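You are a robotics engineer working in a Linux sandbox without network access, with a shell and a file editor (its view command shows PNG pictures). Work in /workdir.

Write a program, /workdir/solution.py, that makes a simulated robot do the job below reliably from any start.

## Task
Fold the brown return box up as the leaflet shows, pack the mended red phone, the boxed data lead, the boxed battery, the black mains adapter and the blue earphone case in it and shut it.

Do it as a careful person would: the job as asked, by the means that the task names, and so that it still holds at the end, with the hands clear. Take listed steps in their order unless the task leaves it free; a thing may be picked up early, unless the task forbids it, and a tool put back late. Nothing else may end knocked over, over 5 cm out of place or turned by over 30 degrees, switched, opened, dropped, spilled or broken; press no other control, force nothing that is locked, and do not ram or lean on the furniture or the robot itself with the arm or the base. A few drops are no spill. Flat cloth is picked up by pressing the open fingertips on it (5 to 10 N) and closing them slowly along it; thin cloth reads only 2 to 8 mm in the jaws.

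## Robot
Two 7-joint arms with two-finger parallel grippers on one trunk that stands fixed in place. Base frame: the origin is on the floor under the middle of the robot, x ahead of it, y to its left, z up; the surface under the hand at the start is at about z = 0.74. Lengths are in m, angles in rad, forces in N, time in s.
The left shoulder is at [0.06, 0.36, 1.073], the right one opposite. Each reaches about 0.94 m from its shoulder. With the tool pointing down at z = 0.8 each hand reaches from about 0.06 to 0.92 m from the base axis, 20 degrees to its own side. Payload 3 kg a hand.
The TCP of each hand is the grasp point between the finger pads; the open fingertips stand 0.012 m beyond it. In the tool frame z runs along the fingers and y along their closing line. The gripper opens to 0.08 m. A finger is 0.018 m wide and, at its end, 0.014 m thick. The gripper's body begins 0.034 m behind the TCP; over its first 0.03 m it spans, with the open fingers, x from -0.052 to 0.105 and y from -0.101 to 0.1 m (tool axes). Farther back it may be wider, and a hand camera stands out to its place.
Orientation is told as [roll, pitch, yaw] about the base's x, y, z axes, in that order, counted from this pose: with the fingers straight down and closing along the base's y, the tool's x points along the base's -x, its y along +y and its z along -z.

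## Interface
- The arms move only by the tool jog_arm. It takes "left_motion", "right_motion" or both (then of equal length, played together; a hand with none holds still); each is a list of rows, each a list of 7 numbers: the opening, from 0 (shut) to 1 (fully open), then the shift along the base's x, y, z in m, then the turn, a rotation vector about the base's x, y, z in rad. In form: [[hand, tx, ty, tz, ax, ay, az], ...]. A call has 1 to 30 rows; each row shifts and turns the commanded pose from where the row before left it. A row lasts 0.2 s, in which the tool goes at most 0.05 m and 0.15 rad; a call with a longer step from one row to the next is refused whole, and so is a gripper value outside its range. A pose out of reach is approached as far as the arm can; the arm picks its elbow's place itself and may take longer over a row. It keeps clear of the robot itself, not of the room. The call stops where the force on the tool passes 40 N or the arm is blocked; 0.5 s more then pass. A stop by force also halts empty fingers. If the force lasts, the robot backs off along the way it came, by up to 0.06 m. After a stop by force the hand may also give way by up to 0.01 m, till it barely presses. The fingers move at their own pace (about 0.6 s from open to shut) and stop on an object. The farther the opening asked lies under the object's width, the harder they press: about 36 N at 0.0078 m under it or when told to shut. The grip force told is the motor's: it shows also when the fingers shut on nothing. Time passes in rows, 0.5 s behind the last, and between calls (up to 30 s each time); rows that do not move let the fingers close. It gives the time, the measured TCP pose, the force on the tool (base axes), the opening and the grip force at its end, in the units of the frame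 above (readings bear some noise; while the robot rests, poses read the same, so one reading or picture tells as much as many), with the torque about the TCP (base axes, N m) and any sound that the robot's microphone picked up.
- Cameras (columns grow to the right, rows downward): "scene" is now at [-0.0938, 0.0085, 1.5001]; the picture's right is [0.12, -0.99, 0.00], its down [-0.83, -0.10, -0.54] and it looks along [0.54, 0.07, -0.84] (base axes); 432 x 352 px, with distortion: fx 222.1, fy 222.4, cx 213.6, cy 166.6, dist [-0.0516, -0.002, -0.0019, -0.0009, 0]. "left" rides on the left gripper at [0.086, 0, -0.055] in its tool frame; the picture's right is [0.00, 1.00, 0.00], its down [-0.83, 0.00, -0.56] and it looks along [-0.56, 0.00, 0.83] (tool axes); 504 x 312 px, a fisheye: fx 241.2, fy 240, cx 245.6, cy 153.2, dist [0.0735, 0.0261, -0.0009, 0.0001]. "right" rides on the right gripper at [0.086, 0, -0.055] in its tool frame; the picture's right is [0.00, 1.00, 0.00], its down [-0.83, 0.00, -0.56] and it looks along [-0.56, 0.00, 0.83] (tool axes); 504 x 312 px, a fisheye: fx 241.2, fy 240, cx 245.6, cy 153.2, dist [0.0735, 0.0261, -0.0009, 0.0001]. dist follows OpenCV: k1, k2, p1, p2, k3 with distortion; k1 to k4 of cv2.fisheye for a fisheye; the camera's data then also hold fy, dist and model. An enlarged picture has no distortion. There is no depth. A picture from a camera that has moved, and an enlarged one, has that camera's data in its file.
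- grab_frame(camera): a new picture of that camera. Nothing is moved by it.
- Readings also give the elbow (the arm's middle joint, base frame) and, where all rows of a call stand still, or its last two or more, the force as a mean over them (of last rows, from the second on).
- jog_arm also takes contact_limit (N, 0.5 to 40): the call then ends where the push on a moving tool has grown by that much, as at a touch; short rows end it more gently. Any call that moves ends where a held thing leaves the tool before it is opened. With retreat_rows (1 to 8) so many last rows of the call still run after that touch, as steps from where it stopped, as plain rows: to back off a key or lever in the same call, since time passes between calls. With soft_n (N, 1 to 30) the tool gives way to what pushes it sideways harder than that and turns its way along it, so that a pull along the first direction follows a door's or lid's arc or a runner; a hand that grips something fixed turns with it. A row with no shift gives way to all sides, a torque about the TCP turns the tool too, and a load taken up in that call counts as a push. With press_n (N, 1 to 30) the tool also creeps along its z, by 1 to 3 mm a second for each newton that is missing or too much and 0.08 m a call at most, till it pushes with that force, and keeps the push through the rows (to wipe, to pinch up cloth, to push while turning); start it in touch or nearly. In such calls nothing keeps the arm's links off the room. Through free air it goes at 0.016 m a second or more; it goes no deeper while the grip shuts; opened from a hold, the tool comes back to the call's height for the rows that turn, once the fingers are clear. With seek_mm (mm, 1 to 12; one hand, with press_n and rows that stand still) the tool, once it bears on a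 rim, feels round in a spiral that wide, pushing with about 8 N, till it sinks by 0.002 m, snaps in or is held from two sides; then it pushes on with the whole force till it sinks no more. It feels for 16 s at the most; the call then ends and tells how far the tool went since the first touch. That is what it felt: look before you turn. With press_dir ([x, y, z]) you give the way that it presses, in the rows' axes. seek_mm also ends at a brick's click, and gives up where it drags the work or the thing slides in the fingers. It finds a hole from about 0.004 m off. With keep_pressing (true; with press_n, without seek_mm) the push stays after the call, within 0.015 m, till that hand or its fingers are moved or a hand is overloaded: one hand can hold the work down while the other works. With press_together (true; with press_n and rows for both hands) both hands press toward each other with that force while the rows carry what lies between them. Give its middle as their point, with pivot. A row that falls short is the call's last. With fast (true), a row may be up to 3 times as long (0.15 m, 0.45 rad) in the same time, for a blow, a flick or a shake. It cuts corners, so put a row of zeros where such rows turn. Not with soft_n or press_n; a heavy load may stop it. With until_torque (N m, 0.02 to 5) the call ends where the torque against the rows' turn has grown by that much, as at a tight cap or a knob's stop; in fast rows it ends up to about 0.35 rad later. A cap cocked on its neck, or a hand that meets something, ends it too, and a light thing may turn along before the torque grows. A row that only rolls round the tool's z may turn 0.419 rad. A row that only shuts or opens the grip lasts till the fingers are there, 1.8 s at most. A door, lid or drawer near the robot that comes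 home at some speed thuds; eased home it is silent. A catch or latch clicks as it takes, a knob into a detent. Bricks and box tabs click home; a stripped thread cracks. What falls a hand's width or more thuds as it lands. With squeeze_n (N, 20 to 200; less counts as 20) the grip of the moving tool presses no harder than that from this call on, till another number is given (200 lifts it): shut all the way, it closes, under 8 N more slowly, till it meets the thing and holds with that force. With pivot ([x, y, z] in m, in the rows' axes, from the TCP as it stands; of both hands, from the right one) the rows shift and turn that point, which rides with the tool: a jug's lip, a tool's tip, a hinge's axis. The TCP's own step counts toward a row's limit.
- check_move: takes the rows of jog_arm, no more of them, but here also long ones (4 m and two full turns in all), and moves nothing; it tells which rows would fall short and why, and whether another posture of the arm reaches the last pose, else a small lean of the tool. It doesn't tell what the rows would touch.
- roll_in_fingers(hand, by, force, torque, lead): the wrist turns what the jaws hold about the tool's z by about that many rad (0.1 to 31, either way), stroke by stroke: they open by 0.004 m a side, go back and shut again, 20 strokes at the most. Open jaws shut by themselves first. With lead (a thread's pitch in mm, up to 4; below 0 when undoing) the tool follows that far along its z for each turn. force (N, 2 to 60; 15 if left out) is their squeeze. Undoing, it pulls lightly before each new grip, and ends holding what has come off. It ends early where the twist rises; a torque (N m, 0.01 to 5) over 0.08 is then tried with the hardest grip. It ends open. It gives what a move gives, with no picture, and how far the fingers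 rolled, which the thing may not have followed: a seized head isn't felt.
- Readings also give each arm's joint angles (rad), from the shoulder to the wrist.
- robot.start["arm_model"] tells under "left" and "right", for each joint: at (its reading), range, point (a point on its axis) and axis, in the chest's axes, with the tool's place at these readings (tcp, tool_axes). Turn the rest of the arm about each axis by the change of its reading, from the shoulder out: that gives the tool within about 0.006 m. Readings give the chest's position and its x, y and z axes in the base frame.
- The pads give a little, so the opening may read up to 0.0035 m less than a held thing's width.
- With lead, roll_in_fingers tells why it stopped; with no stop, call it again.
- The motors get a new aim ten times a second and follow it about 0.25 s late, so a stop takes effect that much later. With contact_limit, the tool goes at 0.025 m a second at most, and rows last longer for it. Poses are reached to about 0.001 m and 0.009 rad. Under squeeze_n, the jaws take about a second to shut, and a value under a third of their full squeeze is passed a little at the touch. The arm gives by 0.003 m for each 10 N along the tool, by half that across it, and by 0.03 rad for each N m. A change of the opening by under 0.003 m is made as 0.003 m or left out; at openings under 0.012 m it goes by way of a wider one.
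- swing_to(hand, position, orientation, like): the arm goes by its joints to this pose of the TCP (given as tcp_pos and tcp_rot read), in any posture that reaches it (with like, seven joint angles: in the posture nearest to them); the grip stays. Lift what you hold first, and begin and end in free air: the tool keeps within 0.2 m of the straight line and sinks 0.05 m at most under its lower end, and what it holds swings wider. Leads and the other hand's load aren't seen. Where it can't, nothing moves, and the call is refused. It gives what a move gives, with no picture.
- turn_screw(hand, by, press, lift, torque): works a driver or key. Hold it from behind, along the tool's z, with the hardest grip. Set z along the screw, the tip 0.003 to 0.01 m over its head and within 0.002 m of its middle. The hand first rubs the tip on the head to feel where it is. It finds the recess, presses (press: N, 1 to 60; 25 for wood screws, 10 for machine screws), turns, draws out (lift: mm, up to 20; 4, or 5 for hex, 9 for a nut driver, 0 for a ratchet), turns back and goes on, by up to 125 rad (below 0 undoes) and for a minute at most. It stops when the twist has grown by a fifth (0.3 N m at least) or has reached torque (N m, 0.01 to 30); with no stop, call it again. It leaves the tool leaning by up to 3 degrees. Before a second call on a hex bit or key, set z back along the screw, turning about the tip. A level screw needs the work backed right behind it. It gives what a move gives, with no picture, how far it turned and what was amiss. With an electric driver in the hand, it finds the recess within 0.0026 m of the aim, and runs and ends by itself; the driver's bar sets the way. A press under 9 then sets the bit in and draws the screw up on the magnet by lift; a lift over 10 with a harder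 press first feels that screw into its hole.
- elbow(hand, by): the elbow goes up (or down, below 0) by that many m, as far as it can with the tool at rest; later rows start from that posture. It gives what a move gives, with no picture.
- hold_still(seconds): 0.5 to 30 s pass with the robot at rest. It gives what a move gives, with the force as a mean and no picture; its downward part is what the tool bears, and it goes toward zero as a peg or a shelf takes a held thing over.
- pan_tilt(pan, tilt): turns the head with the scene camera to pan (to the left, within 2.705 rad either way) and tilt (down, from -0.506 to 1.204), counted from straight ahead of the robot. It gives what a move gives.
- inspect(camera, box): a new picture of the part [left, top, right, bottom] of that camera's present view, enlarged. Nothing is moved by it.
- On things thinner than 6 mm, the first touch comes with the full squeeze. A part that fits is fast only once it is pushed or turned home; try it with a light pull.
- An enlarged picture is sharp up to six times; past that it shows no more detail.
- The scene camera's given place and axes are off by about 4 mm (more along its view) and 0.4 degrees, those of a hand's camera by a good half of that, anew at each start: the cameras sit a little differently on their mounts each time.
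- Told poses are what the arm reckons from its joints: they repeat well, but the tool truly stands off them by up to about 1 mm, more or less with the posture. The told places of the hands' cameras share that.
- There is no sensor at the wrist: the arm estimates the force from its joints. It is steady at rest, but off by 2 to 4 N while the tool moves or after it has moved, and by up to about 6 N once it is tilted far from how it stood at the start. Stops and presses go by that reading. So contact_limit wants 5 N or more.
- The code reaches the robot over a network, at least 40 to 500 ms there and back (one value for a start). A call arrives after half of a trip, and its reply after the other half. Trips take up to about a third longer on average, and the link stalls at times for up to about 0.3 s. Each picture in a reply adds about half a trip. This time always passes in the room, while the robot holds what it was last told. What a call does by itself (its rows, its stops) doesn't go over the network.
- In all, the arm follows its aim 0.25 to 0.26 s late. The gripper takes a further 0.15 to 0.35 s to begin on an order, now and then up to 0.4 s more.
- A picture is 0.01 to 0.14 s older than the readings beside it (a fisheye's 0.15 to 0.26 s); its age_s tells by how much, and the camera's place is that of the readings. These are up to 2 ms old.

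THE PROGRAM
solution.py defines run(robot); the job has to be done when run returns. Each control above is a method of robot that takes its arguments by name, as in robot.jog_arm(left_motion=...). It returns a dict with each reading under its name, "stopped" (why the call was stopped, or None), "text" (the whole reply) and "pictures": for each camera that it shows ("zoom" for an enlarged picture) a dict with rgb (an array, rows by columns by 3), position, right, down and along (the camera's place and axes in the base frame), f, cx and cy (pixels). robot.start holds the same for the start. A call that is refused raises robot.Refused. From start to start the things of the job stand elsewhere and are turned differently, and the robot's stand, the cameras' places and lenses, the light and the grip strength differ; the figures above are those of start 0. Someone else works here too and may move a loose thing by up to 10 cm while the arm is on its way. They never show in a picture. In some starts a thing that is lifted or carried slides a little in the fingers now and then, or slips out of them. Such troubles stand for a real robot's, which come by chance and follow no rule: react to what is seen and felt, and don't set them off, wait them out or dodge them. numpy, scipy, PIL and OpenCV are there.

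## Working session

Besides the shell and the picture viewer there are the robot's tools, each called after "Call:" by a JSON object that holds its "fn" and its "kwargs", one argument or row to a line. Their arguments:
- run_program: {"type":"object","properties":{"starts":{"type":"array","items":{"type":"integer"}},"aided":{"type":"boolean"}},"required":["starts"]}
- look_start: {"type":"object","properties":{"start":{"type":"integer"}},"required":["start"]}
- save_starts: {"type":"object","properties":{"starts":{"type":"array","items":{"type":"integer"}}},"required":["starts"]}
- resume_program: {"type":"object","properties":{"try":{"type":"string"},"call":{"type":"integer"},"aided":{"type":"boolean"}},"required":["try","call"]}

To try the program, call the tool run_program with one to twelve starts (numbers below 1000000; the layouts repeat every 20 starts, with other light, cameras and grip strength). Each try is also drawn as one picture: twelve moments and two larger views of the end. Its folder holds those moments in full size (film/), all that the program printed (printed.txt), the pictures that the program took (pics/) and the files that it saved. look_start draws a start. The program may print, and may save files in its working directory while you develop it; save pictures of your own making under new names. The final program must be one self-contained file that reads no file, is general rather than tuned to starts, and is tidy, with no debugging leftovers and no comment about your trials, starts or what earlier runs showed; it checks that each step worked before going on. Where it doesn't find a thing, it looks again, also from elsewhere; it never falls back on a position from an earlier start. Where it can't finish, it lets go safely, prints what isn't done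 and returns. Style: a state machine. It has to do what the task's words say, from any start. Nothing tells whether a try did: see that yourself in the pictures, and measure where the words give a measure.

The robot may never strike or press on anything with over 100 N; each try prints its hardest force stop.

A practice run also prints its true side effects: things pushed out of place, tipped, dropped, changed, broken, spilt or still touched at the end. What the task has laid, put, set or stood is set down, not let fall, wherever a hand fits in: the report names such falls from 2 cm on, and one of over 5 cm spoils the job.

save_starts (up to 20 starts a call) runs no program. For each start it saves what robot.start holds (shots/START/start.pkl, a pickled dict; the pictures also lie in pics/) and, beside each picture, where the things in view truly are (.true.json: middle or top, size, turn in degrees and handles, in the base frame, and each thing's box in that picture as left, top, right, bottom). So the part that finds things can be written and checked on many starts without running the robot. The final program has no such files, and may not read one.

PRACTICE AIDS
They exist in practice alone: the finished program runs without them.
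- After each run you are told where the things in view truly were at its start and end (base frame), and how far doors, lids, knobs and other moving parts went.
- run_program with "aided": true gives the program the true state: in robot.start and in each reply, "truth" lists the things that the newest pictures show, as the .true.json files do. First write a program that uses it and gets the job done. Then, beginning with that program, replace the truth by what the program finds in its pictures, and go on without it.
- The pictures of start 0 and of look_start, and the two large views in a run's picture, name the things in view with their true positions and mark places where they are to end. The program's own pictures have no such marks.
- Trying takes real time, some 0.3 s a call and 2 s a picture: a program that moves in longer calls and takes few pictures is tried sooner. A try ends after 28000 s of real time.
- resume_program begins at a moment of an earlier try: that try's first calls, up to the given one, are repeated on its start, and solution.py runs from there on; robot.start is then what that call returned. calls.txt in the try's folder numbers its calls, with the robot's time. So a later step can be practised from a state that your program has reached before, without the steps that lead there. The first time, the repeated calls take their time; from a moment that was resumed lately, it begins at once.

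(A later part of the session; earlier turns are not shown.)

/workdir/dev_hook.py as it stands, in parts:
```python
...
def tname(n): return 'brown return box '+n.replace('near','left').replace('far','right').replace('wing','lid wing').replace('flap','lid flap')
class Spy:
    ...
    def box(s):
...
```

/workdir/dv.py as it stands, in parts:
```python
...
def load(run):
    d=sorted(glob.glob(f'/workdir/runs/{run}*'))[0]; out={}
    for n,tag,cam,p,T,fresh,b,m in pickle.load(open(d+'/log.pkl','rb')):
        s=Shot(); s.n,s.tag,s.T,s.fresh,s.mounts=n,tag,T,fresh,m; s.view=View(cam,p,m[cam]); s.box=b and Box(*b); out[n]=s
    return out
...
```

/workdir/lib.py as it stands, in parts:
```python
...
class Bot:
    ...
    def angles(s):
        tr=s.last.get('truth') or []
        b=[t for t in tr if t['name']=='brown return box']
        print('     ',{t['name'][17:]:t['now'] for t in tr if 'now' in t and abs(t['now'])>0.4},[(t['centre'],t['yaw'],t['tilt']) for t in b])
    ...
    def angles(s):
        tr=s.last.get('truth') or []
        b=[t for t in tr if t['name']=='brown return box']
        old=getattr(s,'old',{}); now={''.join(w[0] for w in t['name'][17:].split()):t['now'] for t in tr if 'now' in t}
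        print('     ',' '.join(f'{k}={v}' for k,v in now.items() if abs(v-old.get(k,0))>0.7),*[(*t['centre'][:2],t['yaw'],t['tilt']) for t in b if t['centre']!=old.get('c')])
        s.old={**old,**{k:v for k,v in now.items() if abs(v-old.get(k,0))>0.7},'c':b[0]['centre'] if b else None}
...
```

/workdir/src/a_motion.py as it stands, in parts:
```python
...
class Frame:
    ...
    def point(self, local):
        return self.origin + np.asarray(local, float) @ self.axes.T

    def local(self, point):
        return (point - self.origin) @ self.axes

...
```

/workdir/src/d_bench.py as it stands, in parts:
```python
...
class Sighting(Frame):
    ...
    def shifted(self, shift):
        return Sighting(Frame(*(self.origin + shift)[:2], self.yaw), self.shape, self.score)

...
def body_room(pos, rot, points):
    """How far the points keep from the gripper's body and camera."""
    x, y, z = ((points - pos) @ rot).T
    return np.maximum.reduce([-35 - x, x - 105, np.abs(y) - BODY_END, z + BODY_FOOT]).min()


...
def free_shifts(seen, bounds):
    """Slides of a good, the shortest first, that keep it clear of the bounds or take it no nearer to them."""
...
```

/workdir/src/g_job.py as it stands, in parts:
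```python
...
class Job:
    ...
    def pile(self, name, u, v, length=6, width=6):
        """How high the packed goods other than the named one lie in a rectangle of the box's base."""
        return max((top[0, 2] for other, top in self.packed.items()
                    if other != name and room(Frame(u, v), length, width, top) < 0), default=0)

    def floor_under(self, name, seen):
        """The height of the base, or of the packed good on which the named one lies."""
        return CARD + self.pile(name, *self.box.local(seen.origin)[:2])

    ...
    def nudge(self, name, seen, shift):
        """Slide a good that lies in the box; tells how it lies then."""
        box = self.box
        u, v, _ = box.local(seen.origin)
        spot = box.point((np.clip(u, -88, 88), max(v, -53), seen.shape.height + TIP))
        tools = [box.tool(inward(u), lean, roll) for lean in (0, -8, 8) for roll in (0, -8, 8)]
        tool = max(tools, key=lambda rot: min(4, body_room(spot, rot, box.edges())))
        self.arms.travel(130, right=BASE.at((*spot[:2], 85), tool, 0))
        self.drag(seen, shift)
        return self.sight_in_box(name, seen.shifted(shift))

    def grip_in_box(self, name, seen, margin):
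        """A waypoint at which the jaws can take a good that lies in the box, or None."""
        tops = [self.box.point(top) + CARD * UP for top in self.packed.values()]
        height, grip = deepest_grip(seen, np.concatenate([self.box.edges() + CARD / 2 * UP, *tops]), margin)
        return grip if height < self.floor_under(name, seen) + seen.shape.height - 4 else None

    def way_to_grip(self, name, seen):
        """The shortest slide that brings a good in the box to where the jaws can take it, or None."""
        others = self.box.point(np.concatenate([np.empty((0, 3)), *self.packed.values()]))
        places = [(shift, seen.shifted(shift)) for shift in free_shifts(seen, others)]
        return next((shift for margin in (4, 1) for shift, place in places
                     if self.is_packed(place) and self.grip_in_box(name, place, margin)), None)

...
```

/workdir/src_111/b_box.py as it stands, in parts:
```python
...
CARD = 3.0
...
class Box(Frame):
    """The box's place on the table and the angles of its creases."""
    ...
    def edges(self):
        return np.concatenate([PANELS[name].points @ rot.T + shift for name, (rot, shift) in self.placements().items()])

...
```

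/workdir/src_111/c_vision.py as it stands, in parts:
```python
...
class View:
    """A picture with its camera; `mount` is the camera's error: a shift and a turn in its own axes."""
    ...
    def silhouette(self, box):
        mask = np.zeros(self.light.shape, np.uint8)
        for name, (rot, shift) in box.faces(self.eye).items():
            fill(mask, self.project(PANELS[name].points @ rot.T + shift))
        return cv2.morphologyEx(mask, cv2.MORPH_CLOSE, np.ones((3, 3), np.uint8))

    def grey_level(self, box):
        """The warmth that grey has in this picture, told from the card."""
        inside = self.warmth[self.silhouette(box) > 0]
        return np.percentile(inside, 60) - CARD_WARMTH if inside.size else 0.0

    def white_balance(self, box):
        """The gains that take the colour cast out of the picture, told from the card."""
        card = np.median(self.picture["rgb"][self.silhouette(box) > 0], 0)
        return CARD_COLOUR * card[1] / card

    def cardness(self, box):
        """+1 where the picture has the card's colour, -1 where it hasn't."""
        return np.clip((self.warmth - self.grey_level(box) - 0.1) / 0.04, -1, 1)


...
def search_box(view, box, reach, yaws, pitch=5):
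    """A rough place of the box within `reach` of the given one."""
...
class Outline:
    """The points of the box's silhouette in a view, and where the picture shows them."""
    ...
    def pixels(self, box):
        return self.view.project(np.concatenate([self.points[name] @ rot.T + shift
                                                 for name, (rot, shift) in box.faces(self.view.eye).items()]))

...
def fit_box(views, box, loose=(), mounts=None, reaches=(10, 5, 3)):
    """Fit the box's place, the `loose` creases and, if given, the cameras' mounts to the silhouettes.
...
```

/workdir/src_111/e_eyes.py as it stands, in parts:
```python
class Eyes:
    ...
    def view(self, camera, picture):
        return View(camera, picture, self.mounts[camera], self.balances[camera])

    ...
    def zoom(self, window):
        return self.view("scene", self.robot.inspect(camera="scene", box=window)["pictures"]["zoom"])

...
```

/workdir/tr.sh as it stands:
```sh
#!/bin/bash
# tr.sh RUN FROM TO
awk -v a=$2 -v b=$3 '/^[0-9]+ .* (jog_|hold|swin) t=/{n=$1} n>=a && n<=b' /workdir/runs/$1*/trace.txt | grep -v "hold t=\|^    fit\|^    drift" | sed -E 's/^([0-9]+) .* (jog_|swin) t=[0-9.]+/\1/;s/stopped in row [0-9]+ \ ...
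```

View /workdir/v/m.png

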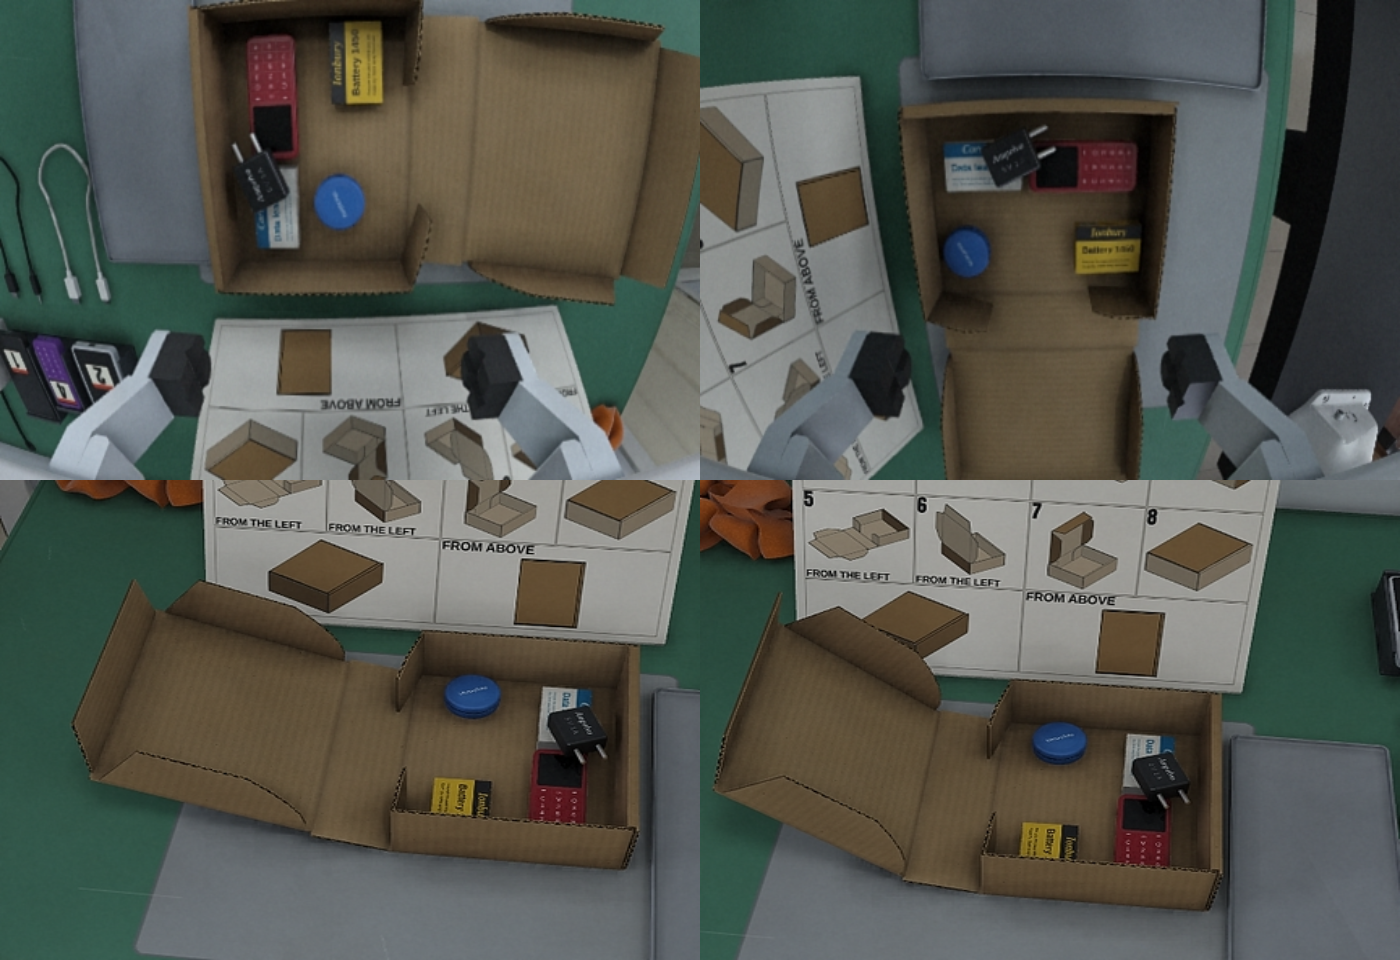

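```bash
cd /workdir; ./py <<'E'
L=load('112')
last=None
for n,s in L.items():
    if n<1030:
        row=[f"{''.join(w[0] for w in k.split())}={s.T[tname(k)]['now']:.0f}" for k in ('back wall','lid','flap','far back ear','near back ear','far wing','near wing','far side','near side') if tname(k) in s.T]
        if row!=last: print(n,s.tag[:18],s.view.camera,*row,'| model',*[round(s.box.angles[k]) for k in ('back wall','lid','flap','far back ear','near back ear')])
        last=row
E
./tr.sh 112 965 994 150; grep -n "look@\|^18" runs/106_start0/trace.txt | tail -5 | cut -c1-150;
```

```text
455  scene f=66 | model 18 6 63 90 92
462 pack the red phone right f=66 nbe=93 ns=91 | model 18 6 62 89 92
486 pack the red phone right bw=20 f=66 nbe=93 fs=89 ns=91 | model 18 6 62 89 92
491 pack the red phone scene bw=20 f=66 fbe=94 nbe=93 fs=89 ns=91 | model 18 6 62 89 92
676 pack the data lead right bw=13 f=66 fbe=75 nbe=93 fs=89 ns=91 | model 18 7 62 89 92
822 pack the battery right bw=13 f=66 fbe=75 nbe=93 nw=91 fs=89 ns=91 | model 13 6 62 89 92
1016 shut the lid scene bw=13 l=39 f=66 fbe=75 nbe=93 nw=91 fs=89 ns=91 | model 11 8 61 88 92
1023 shut the lid left bw=13 l=39 f=66 fbe=77 nbe=93 nw=91 fs=89 ns=91 | model 11 8 61 88 92
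965 r[29.9 23.7 258.8] F[-2.1 -0.6 -0.3] w80.0
    good@967 earphone case right (array([568.1,  14.4]), 0, 0, 1.54) (array([568.,  15., 752.]), -154.0, 0)
    good@967 earphone case right (array([568.1,  14.4]), 0, 0, 1.52) (array([568.,  15., 752.]), -154.0, 0)
968 r[50.4 25.1 130.3] F[-2. -0.2 -0.8] w61.5
969 r[49.1 24.5 73.6] F[-3. -0.6 -0.2] w61.5
970 r[49.1 24.6 41.8] F[-2.5 -0.8 -1.] w61.5
971 r[49.3 24.5 39.8] F[-1.6 -0.9 -1.1] w61.5
972 r[49.3 24.5 37.5] F[-2.6 0.5 -0.9] w61.5
973 r[49.2 24.4 35.3] F[-3.4 -0.5 -1.] w61.5
974 r[49.4 24.5 33.2] F[-2.8 -0.4 -1.7] w61.5
975 r[49.4 24.6 30.7] F[-2.8 0. -0.4] w61.5
976 r[49.5 24.9 28.7] F[-2. 0.9 -0.5] w61.5
977 r[49.4 24.8 26.2] F[-2.4 0.5 -1.2] w61.5
978 r[49.5 24.7 24.] F[-2.8 1.3 -0.5] w61.5
979 r[49.5 24.7 24.1] F[-2.8 1.2 -0.4] w61.5
980 r[49.5 24.7 24.1] F[-2.8 1.3 -0.5] w47.0
982 r[49. 24.6 39.6] F[-2. 0.1 -1.3] w47.0
983 r[74. 40. 95.4] F[-3.2 -1.3 -1.7] w47.0
984 r[74.9 40. 38.4] F[-3.1 0.2 -0.8] w47.0
985 r[74.5 39.6 36.2] F[-2.9 -1.2 -1.5] w47.0
986 r[74.5 39.6 34.] F[-3.7 -0.3 -1.9] w47.0
987 r[74.8 39.7 31.8] F[-3.4 -1.4 -0.2] w47.0
988 r[74.6 39.7 29.3] F[-2.5 -0.7 -0.8] w47.0
989 r[74.8 39.5 28.4] F[-3.4 -0.5 1.9] w47.0
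990 r[75.2 39.8 28.3] F[-4.9 -1.4 7.] w47.0
991 r[75.2 39.7 28.3] F[-3.2 -0.7 -0.7] w56.0
992 r[74.6 40.1 120.3] F[-2. 0.1 -0.7] w56.0
    good@994 earphone case right (array([591.4,  33.4]), 0, 0, 1.38) (array([594.,  33., 752.]), 117.0, 0)
17 check the contents @994
251:  look@780 (516,105,-0.4) err -0.2 -1.1 -0.4 q=0.91 l=8/5 lw=86/91
295:  look@817 (515,-14,0.2) err 0.2 -1.5 0.2 q=0.80
296:18 shut the lid @817
300:  look@819 (515,-14,0.3) err 0.1 -1.5 0.3 q=0.79
327:  look@842 (515,-17,0.6) err 0.2 -1.0 0.6 q=0.86
```

```bash
cd /workdir; sed -n '/def measure_box/,/^def has_moved/p' src/c_vision.py; sed -n '/def fit_box/,/^def measure_box/p' src/c_vision.py; sed -n '/def turn_ear/,/^    def /p' src/f_folds.py
```

```text
def measure_box(view, box, creases, table_edge):
    """As fit_box, but the given creases may be at any angle."""
    box, _ = fit_box([view], box)
    for name in creases:
        box = box.folded({name: measure_crease(view, box, name, table_edge)})
    return fit_box([view], box, box.loose_creases(), reaches=(5, 3))


def has_moved(box, before, after):
def fit_box(views, box, loose=(), mounts=None, reaches=(10, 5, 3)):
    """Fit the box's place, the `loose` creases and, if given, the cameras' mounts to the silhouettes.

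    Returns the box and the share of its silhouettes that the pictures bear out.
    """
    cameras = list(mounts or ())
    start = np.r_[box.x, box.y, box.yaw, [box.angles[name] for name in loose], np.zeros(6 * len(cameras))]
    spread = np.concatenate([[50, 50, 20], [3] * len(loose), *(MOUNT_SPREAD[camera] for camera in cameras)])

    def apply(values):
        for camera, mount in zip(cameras, values[3 + len(loose):].reshape(-1, 6)):
            mounts[camera] = mount
            for view in views:
                if view.camera == camera:
                    view.set_mount(mount)
        return box.moved(*values[:3]).folded(dict(zip(loose, values[3:])))

    def residuals(values):
        trial = apply(values)
        errors = np.concatenate([outline.errors(trial) for outline in outlines])
        return np.r_[0.5 * np.sign(errors) * np.sqrt(np.log1p(errors ** 2)), (values - start) / spread]

    values = start
    for reach in reaches:
        outlines = [Outline(view, apply(values), reach) for view in views]
        values = least_squares(residuals, values, x_scale=spread, max_nfev=12).x
    box = apply(values)
    borne_out = sum((np.abs(outline.errors(box)) < 1.5).sum() for outline in outlines)
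    return box, borne_out / max(1, sum(len(outline.found) for outline in outlines))


def cut_edges(view, box):
    """The pixels of those cut edges of the card that face the camera and aren't hidden."""
    placed = box.placements()
    points = np.concatenate([PANELS[name].points[PANELS[name].cut] @ rot.T + shift
                             for name, (rot, shift) in placed.items()])
    normals = np.concatenate([PANELS[name].normals[PANELS[name].cut] @ rot.T for name, (rot, _) in placed.items()])
    rays = view.eye - points
    rays /= np.linalg.norm(rays, axis=1)[:, None]
    clear = (rays * normals).sum(1) > 0.25
    for name, (rot, shift) in placed.items():
        origins, ways = (points - shift) @ rot, rays @ rot
        distance = (CARD / 2 - origins[:, 2]) / (ways[:, 2] + 1e-9)
        clear &= (distance < 4) | ~PANELS[name].covers(origins + distance[:, None] * ways)
    return view.project(points[clear])


def measure_crease(view, box, name, table_edge):
    """The angle of one crease that explains the card's area and its corrugated cut edges best."""
    card = view.cardness(box)
    ripple = np.sqrt(np.maximum(cv2.cornerMinEigenVal(np.log(view.light + 30), 3), 0))
    ripple = cv2.GaussianBlur(ripple * (cv2.dilate(card, np.ones((5, 5))) > 0), (0, 0), 0.7)
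    ripple = np.minimum(ripple / (np.median(sample(ripple, cut_edges(view, box))) + 0.01), 1.5)
    below_table = [(table_edge + x, box.y + y, 0) for x, y in ((10, -300), (10, 450), (-200, 450), (-200, -300))]
    fill(card, view.project(np.array(below_table)), 0)      # what shows there may be brown as well

    def score(angle):
        trial = box.folded({name: angle})
        return card[view.silhouette(trial) > 0].sum() + 30 * (sample(ripple, cut_edges(view, trial)) - 0.45).sum()

    return float(max(range(-10, 125, 2), key=score))


def measure_box(view, box, creases, table_edge):
    def turn_ear(self, hand, side, end, pinch):
        """Push an ear round with one finger, then with the other, and pinch it against its side wall."""
        arms, box = self.arms, self.box

        def points(*places):
            return [self.ear_point(side, end, *place) for place in places]

        finger = 38
        self.trace(hand, points((-42 + finger, 50, 38)), 20)
        self.trace(hand, points((-22 + finger, 51, 37), (-5 + finger, 51, 37)), 8)
        rest = arms.force(hand)
        for angles in ((5, 12), (20, 30), (40, 50, 60, 75, 90, 105)):
            self.trace(hand, points(*((51 * sin(a) + finger, 51 * cos(a), min(47, 37 + a / 5)) for a in angles)), 8)
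            require(np.linalg.norm(arms.force(hand) - rest) < 12, "the ear is caught")
        self.trace(hand, points((49 + finger, 20, 48), (42 + finger, 55, 48)), 20)
        arms.go(hand, box.at(*points((34 - finger, 55, 46)), box.tool(90 * SIGN[end])), step=20)
        self.trace(hand, points(*((49 * sin(a) - finger, 49 * cos(a), 45) for a in (55, 75, 90, 105, 122))), 10)
        arms.jaws(hand, pinch, squeeze=20, pos=box.point(*points((2, -25, 44))))
        arms.jaws(hand, 76)
        self.trace(hand, points((28, -25, 44)), 15)
        self.trace(hand, points((38.5, -25, 44)), 3)      # the outer finger sets the side wall upright again
        self.trace(hand, points((33, -25, 46), (33, -25, 110)), 15)

    def roll_over(self, hand, u):
```

```bash
cd /workdir; ./tr.sh 112 573 587 110; echo ...; ./tr.sh 112 638 646 110; echo ...; ./tr.sh 112 689 703 110; cat runs/111_start52/printed.txt runs/111_start40/printed.txt; python3 - <<'E'
import cv2,numpy as np,glob
def pics(r): return sorted(glob.glob(f'runs/{r}/pics/*.png'),key=lambda x:int(x.split('/')[-1].split('_')[0]))
fs=pics('111_start52')[-6:]; g=[f for f in pics('111_start40') if 'zoom' in f][:3]
ims=[]
for f in fs+g:
    i=cv2.resize(cv2.imread(f),(480,350)); cv2.putText(i,f[14:16]+' '+f.split('/')[-1],(5,20),0,0.7,(0,255,255),2); ims.append(i)
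cv2.imwrite('v/m.png',np.vstack([np.hstack(ims[k:k+3]) for k in (0,3,6)]))
E
```

```text
574 r[-21.4 -14.7 37.8] F[-2.6 0. -2.6] w43.2
575 r[-43. -33.7 94.6] F[-1.5 -1.5 -1.6] w43.2
576 r[-43.5 -33.7 37.7] F[-2.4 -0.2 -1.4] w43.2
577 r[-43.7 -33.7 35.3] F[-2.2 -0.8 -2.1] w43.2
578 r[-43.7 -33.8 33.] F[-2.2 -0.1 -1.4] w43.2
579 r[-43.7 -33.5 30.8] F[-2.3 -1.5 -1.] w43.2
580 r[-43.6 -33.5 29.1] F[-2.6 -0.7 -2.1] w43.2
581 r[-43.3 -33.8 26.4] F[-1.8 -0.3 -1.3] w43.2
582 r[-43.4 -33.8 24.] F[-2.5 0.2 -1.5] w43.2
583 r[-43.5 -33.7 23.1] F[-3.1 -0.3 1.9] w43.2
584 r[-43.5 -33.6 22.2] F[-3. -0.6 -0.1] w51.2
585 r[-44. -34. 119.4] F[-2.1 -0.9 -1.1] w51.2
    good@587 red phone right (array([476.8, -46.9]), 1, 0, 1.44) (array([477., -47., 751.]), 1.0, 0)
13 pack the data lead @587
...
638 r[49.9 -46.6 47.9] F[-2.6 0. -0.2] w0.0
639 r[49.9 -46.7 45.6] F[-2.6 0.8 -0.6] w0.0
640 r[49.6 -46.6 43.2] F[-1.1 -0.5 -0.5] w0.0
641 r[49.8 -46.1 42.6] F[-2.6 -0.3 2.2] w0.0
642 r[49.8 -46.1 42.3] F[-6.2 -1.8 10.4] w0.0
643 r[50.4 29.9 37.6] F[-2.4 -1. -1.6] w0.0
644 r[49.8 29.8 57.5] F[-1.4 -1. -1.1] w0.0
645 r[30.2 29.6 260.5] F[-1.6 -0.8 -0.4] w80.0
    good@647 data lead right (array([570.4, -40.4]), 210, 0, 1.5) (array([570., -39., 751.]), -151.0, 0)
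    good@647 data lead right (array([570.4, -40.4]), 210, 0, 1.5) (array([570., -39., 751.]), -151.0, 0)
...
690 r[59.5 -3.1 39.7] F[-2.5 -1. -1.3] w41.3
691 r[53.9 -35. 95.5] F[-1.8 -0.6 -1.1] w41.3
692 r[53.8 -34.9 38.8] F[-2.9 -0.5 -1.] w41.3
693 r[53.9 -34.6 36.2] F[-1.2 -0.8 -1.3] w41.3
694 r[54. -34.6 34.1] F[-2.9 -1.4 -0.6] w41.3
695 r[54. -34.6 31.2] F[-1.2 -0.7 -1.3] w41.3
696 r[54.2 -34.6 29.2] F[-1.9 -1. -0.4] w41.3
697 r[54.1 -34.7 27.] F[-3.1 -0.3 -0.3] w41.3
698 r[54.2 -34.4 25.2] F[-2.1 0.2 -1.] w41.0
699 r[54.3 -34.3 25.1] F[-4.9 -2.2 6.1] w41.0
700 r[54.3 -34.3 25.1] F[-2.5 0.2 -1.3] w50.0
701 r[54.2 -35.2 119.3] F[-2.5 -1.1 -1.2] w50.0
    good@703 data lead right (array([571.9, -46.7]), 180, 0, 1.54) (array([573., -47., 751.]), -180.0, 0)
14 pack the battery @703
shut the lid: the lid isn't down
find the things: the blank isn't in sight
```

View /workdir/v/m.png

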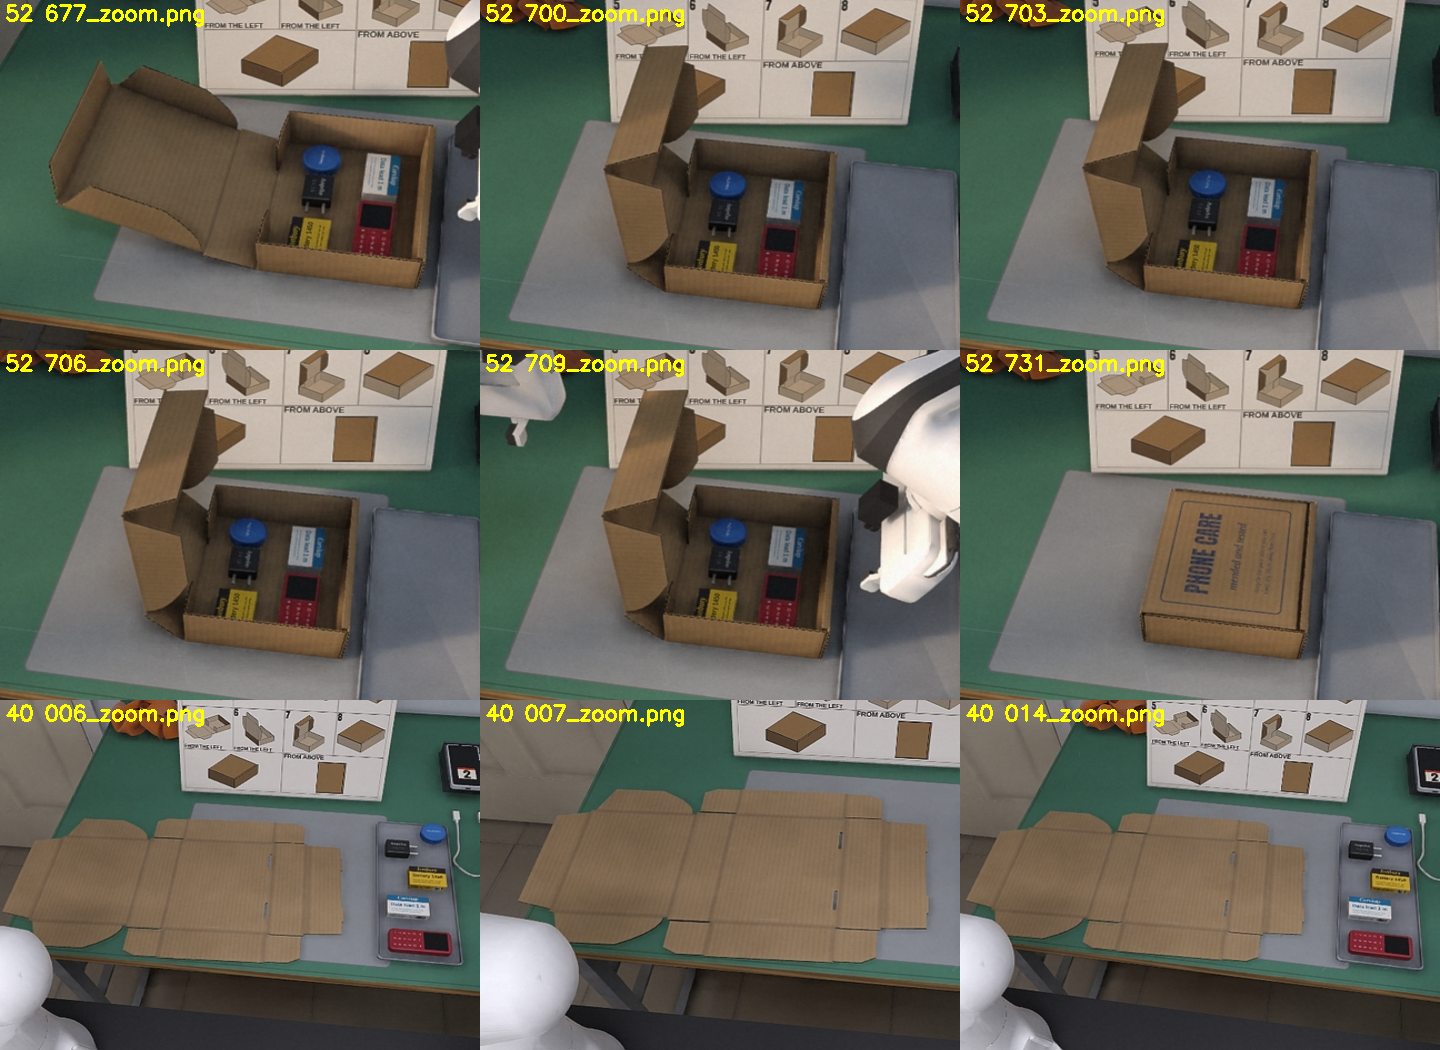

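```bash
cd /workdir; python3 - <<'E'
def sub(f,a,b):
    s=open(f).read(); assert s.count(a)==1,(f,a,s.count(a)); open(f,'w').write(s.replace(a,b))
G='src/g_job.py'
sub(G,"key=lambda rot: min(4, body_room(spot, rot, box.edges())))","key=lambda rot: min(4, *(body_room(spot + k * shift, rot, box.edges()) for k in (0, 0.5, 1))))")
sub(G,"return CARD + self.pile(name, *self.box.local(seen.origin)[:2])","return CARD + self.pile(name, *self.box.local(seen.origin)[:2], 14, 14)")
sub(G,'''        others = self.box.point(np.concatenate([np.empty((0, 3)), *self.packed.values()]))
        places = [(shift, seen.shifted(shift)) for shift in free_shifts(seen, others)]
''','''        beside = self.packed.values() if self.floor_under(name, seen) == CARD else []
        bounds = self.box.point(np.concatenate([np.empty((0, 3)), *beside]))
        places = [(shift, seen.shifted(shift)) for shift in free_shifts(seen, bounds)]
''')
sub(G,"seen.shape.height - 4 else None","seen.shape.height - 3.5 - margin / 2 else None")
E
sed -n 1,135p src/c_vision.py; cat runs/111_start40/pics/006_zoom.json
```

```text
# ---------------------------------------------------------------- seeing

MOUNT_SPREAD = {"scene": [4, 4, 6, 0.4, 0.4, 0.4], "left": [2, 2, 3, 0.25, 0.25, 0.25],
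                "right": [2, 2, 3, 0.25, 0.25, 0.25]}
CARD_COLOUR = vec(1.22, 1, 0.74)
CARD_WARMTH = 0.175    # by how much (red - blue) / (red + green + blue) of card exceeds that of grey


class View:
    """A picture with its camera; `mount` is the camera's error: a shift and a turn in its own axes."""

    def __init__(self, camera, picture, mount, balance=1):
        self.camera, self.picture = camera, picture
        self.rgb = (picture["rgb"] * balance).astype(np.float32)
        self.light = self.rgb.sum(2) + 3
        self.warmth = (self.rgb[..., 0] - self.rgb[..., 2]) / self.light
        self.set_mount(mount)

    def set_mount(self, mount):
        axes = np.array([self.picture[key] for key in ("right", "down", "along")], float).T
        self.eye = np.array(self.picture["position"]) * 1000 - UP * TABLE_Z + axes @ mount[:3]
        self.axes = axes @ cv2.Rodrigues(np.radians(mount[3:]))[0]

    def project(self, points):
        lens = self.picture
        x, y, z = np.moveaxis((points - self.eye) @ self.axes, -1, 0)
        if lens.get("model") == "fisheye":
            radius = np.maximum(np.hypot(x, y), 1e-9)
            angle = np.minimum(np.arctan2(radius, z), 1.5)
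            scale = angle * np.polyval([*lens["dist"][::-1], 1], angle ** 2) / radius
            a, b = x * scale, y * scale
        else:
            a, b = x / z, y / z
            if lens.get("dist") is not None:
                k1, k2, p1, p2, k3 = lens["dist"]
                r2 = a * a + b * b
                gain = np.polyval([k3, k2, k1, 1], r2)
                a, b = (a * gain + 2 * p1 * a * b + p2 * (r2 + 2 * a * a),
                        b * gain + 2 * p2 * a * b + p1 * (r2 + 2 * b * b))
        return np.stack([lens["f"] * a + lens["cx"], lens.get("fy", lens["f"]) * b + lens["cy"]], -1)

    def shows(self, pixels, margin=0):
        return ((pixels >= margin) & (pixels <= np.array(self.light.shape[::-1]) - 1 - margin)).all(-1)

    def plan(self, image, around, half, pitch, height=0):
        """The image as a top view round a place: the rows count along x, the columns along y."""
        ticks = np.arange(-(half // pitch), half // pitch + 1) * pitch
        x, y = np.meshgrid(around.x + ticks, around.y + ticks, indexing="ij")
        return sample(image, self.project(np.stack([x, y, np.full(x.shape, height)], -1)))

    def silhouette(self, box):
        mask = np.zeros(self.light.shape, np.uint8)
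        for name, (rot, shift) in box.faces(self.eye).items():
            fill(mask, self.project(PANELS[name].points @ rot.T + shift))
        return cv2.morphologyEx(mask, cv2.MORPH_CLOSE, np.ones((3, 3), np.uint8))

    def grey_level(self, box):
        """The warmth that grey has in this picture, told from the card."""
        inside = self.warmth[self.silhouette(box) > 0]
        return np.percentile(inside, 60) - CARD_WARMTH if inside.size else 0.0

    def white_balance(self, box):
        """The gains that take the colour cast out of the picture, told from the card."""
        card = np.median(self.picture["rgb"][self.silhouette(box) > 0], 0)
        return CARD_COLOUR * card[1] / card

    def cardness(self, box):
        """+1 where the picture has the card's colour, -1 where it hasn't."""
        return np.clip((self.warmth - self.grey_level(box) - 0.1) / 0.04, -1, 1)


def sample(image, pixels):
    pixels = np.asarray(pixels, np.float32)
    grid = pixels if pixels.ndim == 3 else pixels[None]
    values = cv2.remap(image, grid[..., 0], grid[..., 1], cv2.INTER_LINEAR)
    return values if pixels.ndim == 3 else values[0]


def fill(mask, pixels, value=1):
    cv2.fillPoly(mask, [np.round(np.clip(pixels, -4000, 4000) * 16).astype(np.int32)], value, shift=4)


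def best_match(plans, around, pitch, yaws, stencils, reach):
    """The frame within `reach` of `around` at which stencils(yaw), one for each plan, fit best, and its score."""
    middle = len(plans[0]) // 2
    span = min(middle, int(reach // pitch))
    window = slice(middle - span, middle + span + 1)
    best = None, -np.inf
    for yaw in yaws:
        scores = sum(cv2.filter2D(plan, -1, stencil, borderType=cv2.BORDER_CONSTANT)[window, window]
                     for plan, stencil in zip(plans, stencils(yaw)))
        if scores.max() > best[1]:
            row, column = np.unravel_index(scores.argmax(), scores.shape)
            best = Frame(around.x + (row - span) * pitch, around.y + (column - span) * pitch, yaw), scores.max()
    return best


def mean_stencil(mask):
    return (mask / mask.sum()).astype(np.float32)


def band_round(mask, cells):
    return cv2.dilate(mask, cv2.getStructuringElement(cv2.MORPH_ELLIPSE, (2 * cells + 1, 2 * cells + 1))) - mask


def ramp(values, low, high):
    return np.clip((values - low) / (high - low), 0, 1).astype(np.float32)


def search_box(view, box, reach, yaws, pitch=5):
    """A rough place of the box within `reach` of the given one."""
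    cells = 430 // pitch
    plan = view.plan(ramp(view.warmth, -0.02, 0.16), box, reach + 400, pitch)

    def stencils(yaw):
        mask = np.zeros((2 * cells + 1, 2 * cells + 1), np.uint8)
        for name, (rot, shift) in box.moved(box.x, box.y, yaw).placements().items():
            rays = PANELS[name].corners @ rot.T + shift - view.eye
            on_table = view.eye - rays * view.eye[2] / rays[:, 2:]
            fill(mask, (on_table - box.origin)[:, 1::-1] / pitch + cells)
        return [mean_stencil(mask) - mean_stencil(band_round(mask, 4))]

    place, _ = best_match([plan], box, pitch, yaws, stencils, reach)
    return box.moved(place.x, place.y, place.yaw)


class Outline:
    """The points of the box's silhouette in a view, and where the picture shows them."""

    def __init__(self, view, box, reach):
        self.view = view
        mask = view.silhouette(box).astype(np.float32)
        self.points, normals = {}, []
{"position": [-0.0942, 0.0074, 1.4995], "right": [0.1051, -0.9945, 0.0], "down": [-0.8382, -0.0886, -0.5381], "along": [0.5351, 0.0565, -0.8429], "f": 449.6, "cx": 248.3, "cy": 208.6, "age_s": 0.04}
```

```bash
cd /workdir; sed -n 135,165p src/c_vision.py; ./py <<'E'
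import json
from PIL import Image
def vw(f):
    p=json.load(open(f+'.json')); p['rgb']=np.array(Image.open(f+'.png').convert('RGB')); return View('scene',p,np.zeros(6))
def pics(d): return [f[:-4] for f in sorted(glob.glob(d+'/pics/*zoom.png'),key=lambda x:int(x.split('/')[-1].split('_')[0]))]
for d in sorted(glob.glob('runs/111_*')+glob.glob('runs/102_*')):
    P=pics(d)
    for k in ((0,2) if d.endswith('111_start40') else (0,)):
        a,b=vw(P[k]),vw(P[k+1])
        b0=search_box(a,Box(520,180,0),250,range(-60,61,3)); b1,s=fit_box([b],b0); b2,s2=fit_box([b],b1)
        print(d[5:],k,f'{b0.x:.0f} {b0.y:.0f} {b0.yaw} -> {b1.x:.1f} {b1.y:.1f} {b1.yaw:.1f} q={s:.2f} -> {b2.x:.1f} {b2.y:.1f} {b2.yaw:.1f} q={s2:.2f} grey {b.grey_level(b1):.3f}')
E
```

```text
        self.points, normals = {}, []
        for name, (rot, shift) in box.faces(view.eye).items():
            panel = PANELS[name]
            points = panel.points @ rot.T + shift
            pixels = view.project(points)
            along = view.project(points + np.cross(UP, panel.normals) @ rot.T) - pixels
            normal = along[:, ::-1] * (1, -1) / np.linalg.norm(along, axis=1)[:, None]
            normal *= np.sign(((view.project(points + panel.normals @ rot.T) - pixels) * normal).sum(1))[:, None]
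            keep = view.shows(pixels, reach + 2) & (sample(mask, pixels - 3 * normal) > 0.9)
            for distance in (2.5, 5):
                keep &= sample(mask, pixels + distance * normal) < 0.1
            self.points[name] = panel.points[keep]
            normals.append(normal[keep])
        self.normals = np.concatenate(normals)
        self.seen = self.pixels(box)
        self.found = np.zeros(len(self.seen), bool)
        if len(self.seen):
            self._find_edges(box, reach)

    def _find_edges(self, box, reach):
        view = self.view
        offsets = np.arange(-reach - 2, reach + 2.1, 0.5)
        across = self.seen[:, None] + offsets[:, None] * self.normals[:, None]
        tint = (view.warmth - view.grey_level(box)) * view.light
        profile = cv2.GaussianBlur(sample(tint, across), (7, 1), 1.2)
        fall = profile[:, :-4] - profile[:, 4:]
        peak = (fall * (1 - 0.3 * np.abs(offsets[2:-2]) / reach))[:, 2:-2].argmax(1) + 2
        rows, near = np.arange(len(fall))[:, None], peak[:, None] + np.arange(-2, 3)
        weights = np.maximum(fall[rows, near] - 0.5 * fall[rows, peak[:, None]], 1e-6)
        self.seen = self.seen + self.normals * ((weights * offsets[near + 2]).sum(1) / weights.sum(1))[:, None]
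        card = view.cardness(box)
102_start21 0 530 240 21 -> 526.7 240.2 20.6 q=0.94 -> 526.7 240.2 20.6 q=0.94 grey -0.018
102_start23 0 510 215 -9 -> 509.8 214.2 -8.0 q=0.82 -> 509.8 214.2 -8.0 q=0.82 grey -0.017
102_start27 0 595 205 33 -> 592.5 204.9 33.0 q=0.84 -> 592.5 204.9 33.0 q=0.85 grey -0.013
102_start28 0 490 255 3 -> 487.5 253.7 3.7 q=0.97 -> 487.5 253.7 3.7 q=0.97 grey -0.029
102_start29 0 425 220 -9 -> 420.9 217.9 -9.5 q=0.84 -> 420.9 217.9 -9.5 q=0.85 grey 0.002
102_start30 0 545 175 6 -> 542.6 174.0 5.6 q=0.97 -> 542.6 174.0 5.5 q=0.97 grey -0.022
102_start33 0 455 205 -3 -> 448.6 201.7 -3.9 q=0.78 -> 448.6 201.7 -3.9 q=0.78 grey 0.008
102_start34 0 460 110 -15 -> 455.7 110.3 -14.6 q=0.76 -> 455.6 110.3 -14.6 q=0.77 grey -0.026
102_start37 0 465 220 12 -> 463.9 219.6 12.4 q=0.81 -> 463.9 219.6 12.4 q=0.81 grey -0.009
102_start39 0 450 210 6 -> 450.8 210.9 7.0 q=0.78 -> 450.8 210.9 7.0 q=0.78 grey 0.031
111_start40 0 440 165 3 -> 437.7 164.9 2.5 q=0.50 -> 437.7 165.0 2.5 q=0.50 grey -0.030
111_start40 2 440 165 3 -> 437.3 164.7 2.5 q=0.51 -> 437.3 164.8 2.5 q=0.51 grey -0.030
111_start42 0 535 265 -9 -> 531.5 262.8 -9.0 q=0.93 -> 531.5 262.8 -9.0 q=0.93 grey -0.031
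111_start44 0 500 185 3 -> 498.9 185.7 3.2 q=0.95 -> 498.9 185.7 3.2 q=0.95 grey -0.025
111_start45 0 455 140 -9 -> 453.2 139.3 -8.1 q=0.94 -> 453.2 139.3 -8.1 q=0.94 grey -0.025
111_start46 0 515 135 -18 -> 514.2 133.7 -17.7 q=0.99 -> 514.3 133.7 -17.7 q=0.99 grey -0.036
111_start51 0 515 125 6 -> 511.9 124.5 5.1 q=0.84 -> 511.8 124.5 5.1 q=0.84 grey -0.019
111_start52 0 470 175 -15 -> 459.6 175.8 -16.9 q=0.80 -> 459.6 175.8 -16.9 q=0.80 grey -0.006
111_start55 0 435 210 0 -> 434.4 208.1 -1.3 q=0.99 -> 434.4 208.1 -1.2 q=0.99 grey 0.011
111_start56 0 475 265 -9 -> 476.7 264.4 -7.8 q=0.73 -> 476.8 264.4 -7.8 q=0.73 grey 0.027
111_start58 0 630 220 6 -> 629.1 219.2 6.5 q=0.97 -> 629.1 219.2 6.5 q=0.97 grey -0.018
```

```bash
cd /workdir; sed -n 165,182p src/c_vision.py; ./py <<'E'
import json
from PIL import Image
def vw(f,bal=1):
    p=json.load(open(f+'.json')); p['rgb']=np.array(Image.open(f+'.png').convert('RGB')); return View('scene',p,np.zeros(6),bal)
def pics(d): return [f[:-4] for f in sorted(glob.glob(d+'/pics/*zoom.png'),key=lambda x:int(x.split('/')[-1].split('_')[0]))]
ims=[]
for d in ('runs/111_start40','runs/111_start56'):
    P=pics(d); a,b=vw(P[0]),vw(P[1])
    b1,s=fit_box([b],search_box(a,Box(520,180,0),250,range(-60,61,3)))
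    bb=vw(P[1],b.white_balance(b1)); print(d,s,b.white_balance(b1),'balanced',fit_box([bb],b1)[1])
    o=Outline(b,b1,3); im=b.picture['rgb'][...,::-1].copy(); px=Outline.pixels(o,b1)
    for p,f in zip(o.seen,o.found[o.found] if len(o.seen)!=len(o.found) else o.found): cv2.circle(im,tuple(np.round(p).astype(int).tolist()),1,(0,255,0) if f else (0,0,255),-1)
    w=np.clip((b.warmth-b.grey_level(b1)+0.1)/0.35*255,0,255).astype(np.uint8)
    ims.append(np.hstack([im,cv2.applyColorMap(w,cv2.COLORMAP_JET),cv2.cvtColor(((b.cardness(b1)+1)*127).astype(np.uint8),cv2.COLOR_GRAY2BGR)]))
    ins=b.warmth[b.silhouette(b1)>0]; print(np.percentile(ins,[5,20,40,60,80,95]).round(3)*1000)
cv2.imwrite('v/m.png',np.vstack([cv2.resize(i,(1500,410)) for i in ims]))
E
```

```text
        card = view.cardness(box)
        self.found = sample(card, self.seen - 3 * self.normals) - sample(card, self.seen + 3 * self.normals) > 0.8

    def pixels(self, box):
        return self.view.project(np.concatenate([self.points[name] @ rot.T + shift
                                                 for name, (rot, shift) in box.faces(self.view.eye).items()]))

    def errors(self, box):
        return ((self.pixels(box) - self.seen) * self.normals).sum(1)[self.found]


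def fit_box(views, box, loose=(), mounts=None, reaches=(10, 5, 3)):
    """Fit the box's place, the `loose` creases and, if given, the cameras' mounts to the silhouettes.

    Returns the box and the share of its silhouettes that the pictures bear out.
    """
    cameras = list(mounts or ())
    start = np.r_[box.x, box.y, box.yaw, [box.angles[name] for name in loose], np.zeros(6 * len(cameras))]
runs/111_start40 0.49538461538461537 [1.  1.  0.9] balanced 0.49538461538461537
[130. 137. 142. 145. 149. 155.]
runs/111_start56 0.7269938650306749 [1.  1.  1.1] balanced 0.7269938650306749
[185. 193. 198. 202. 207. 215.]
```

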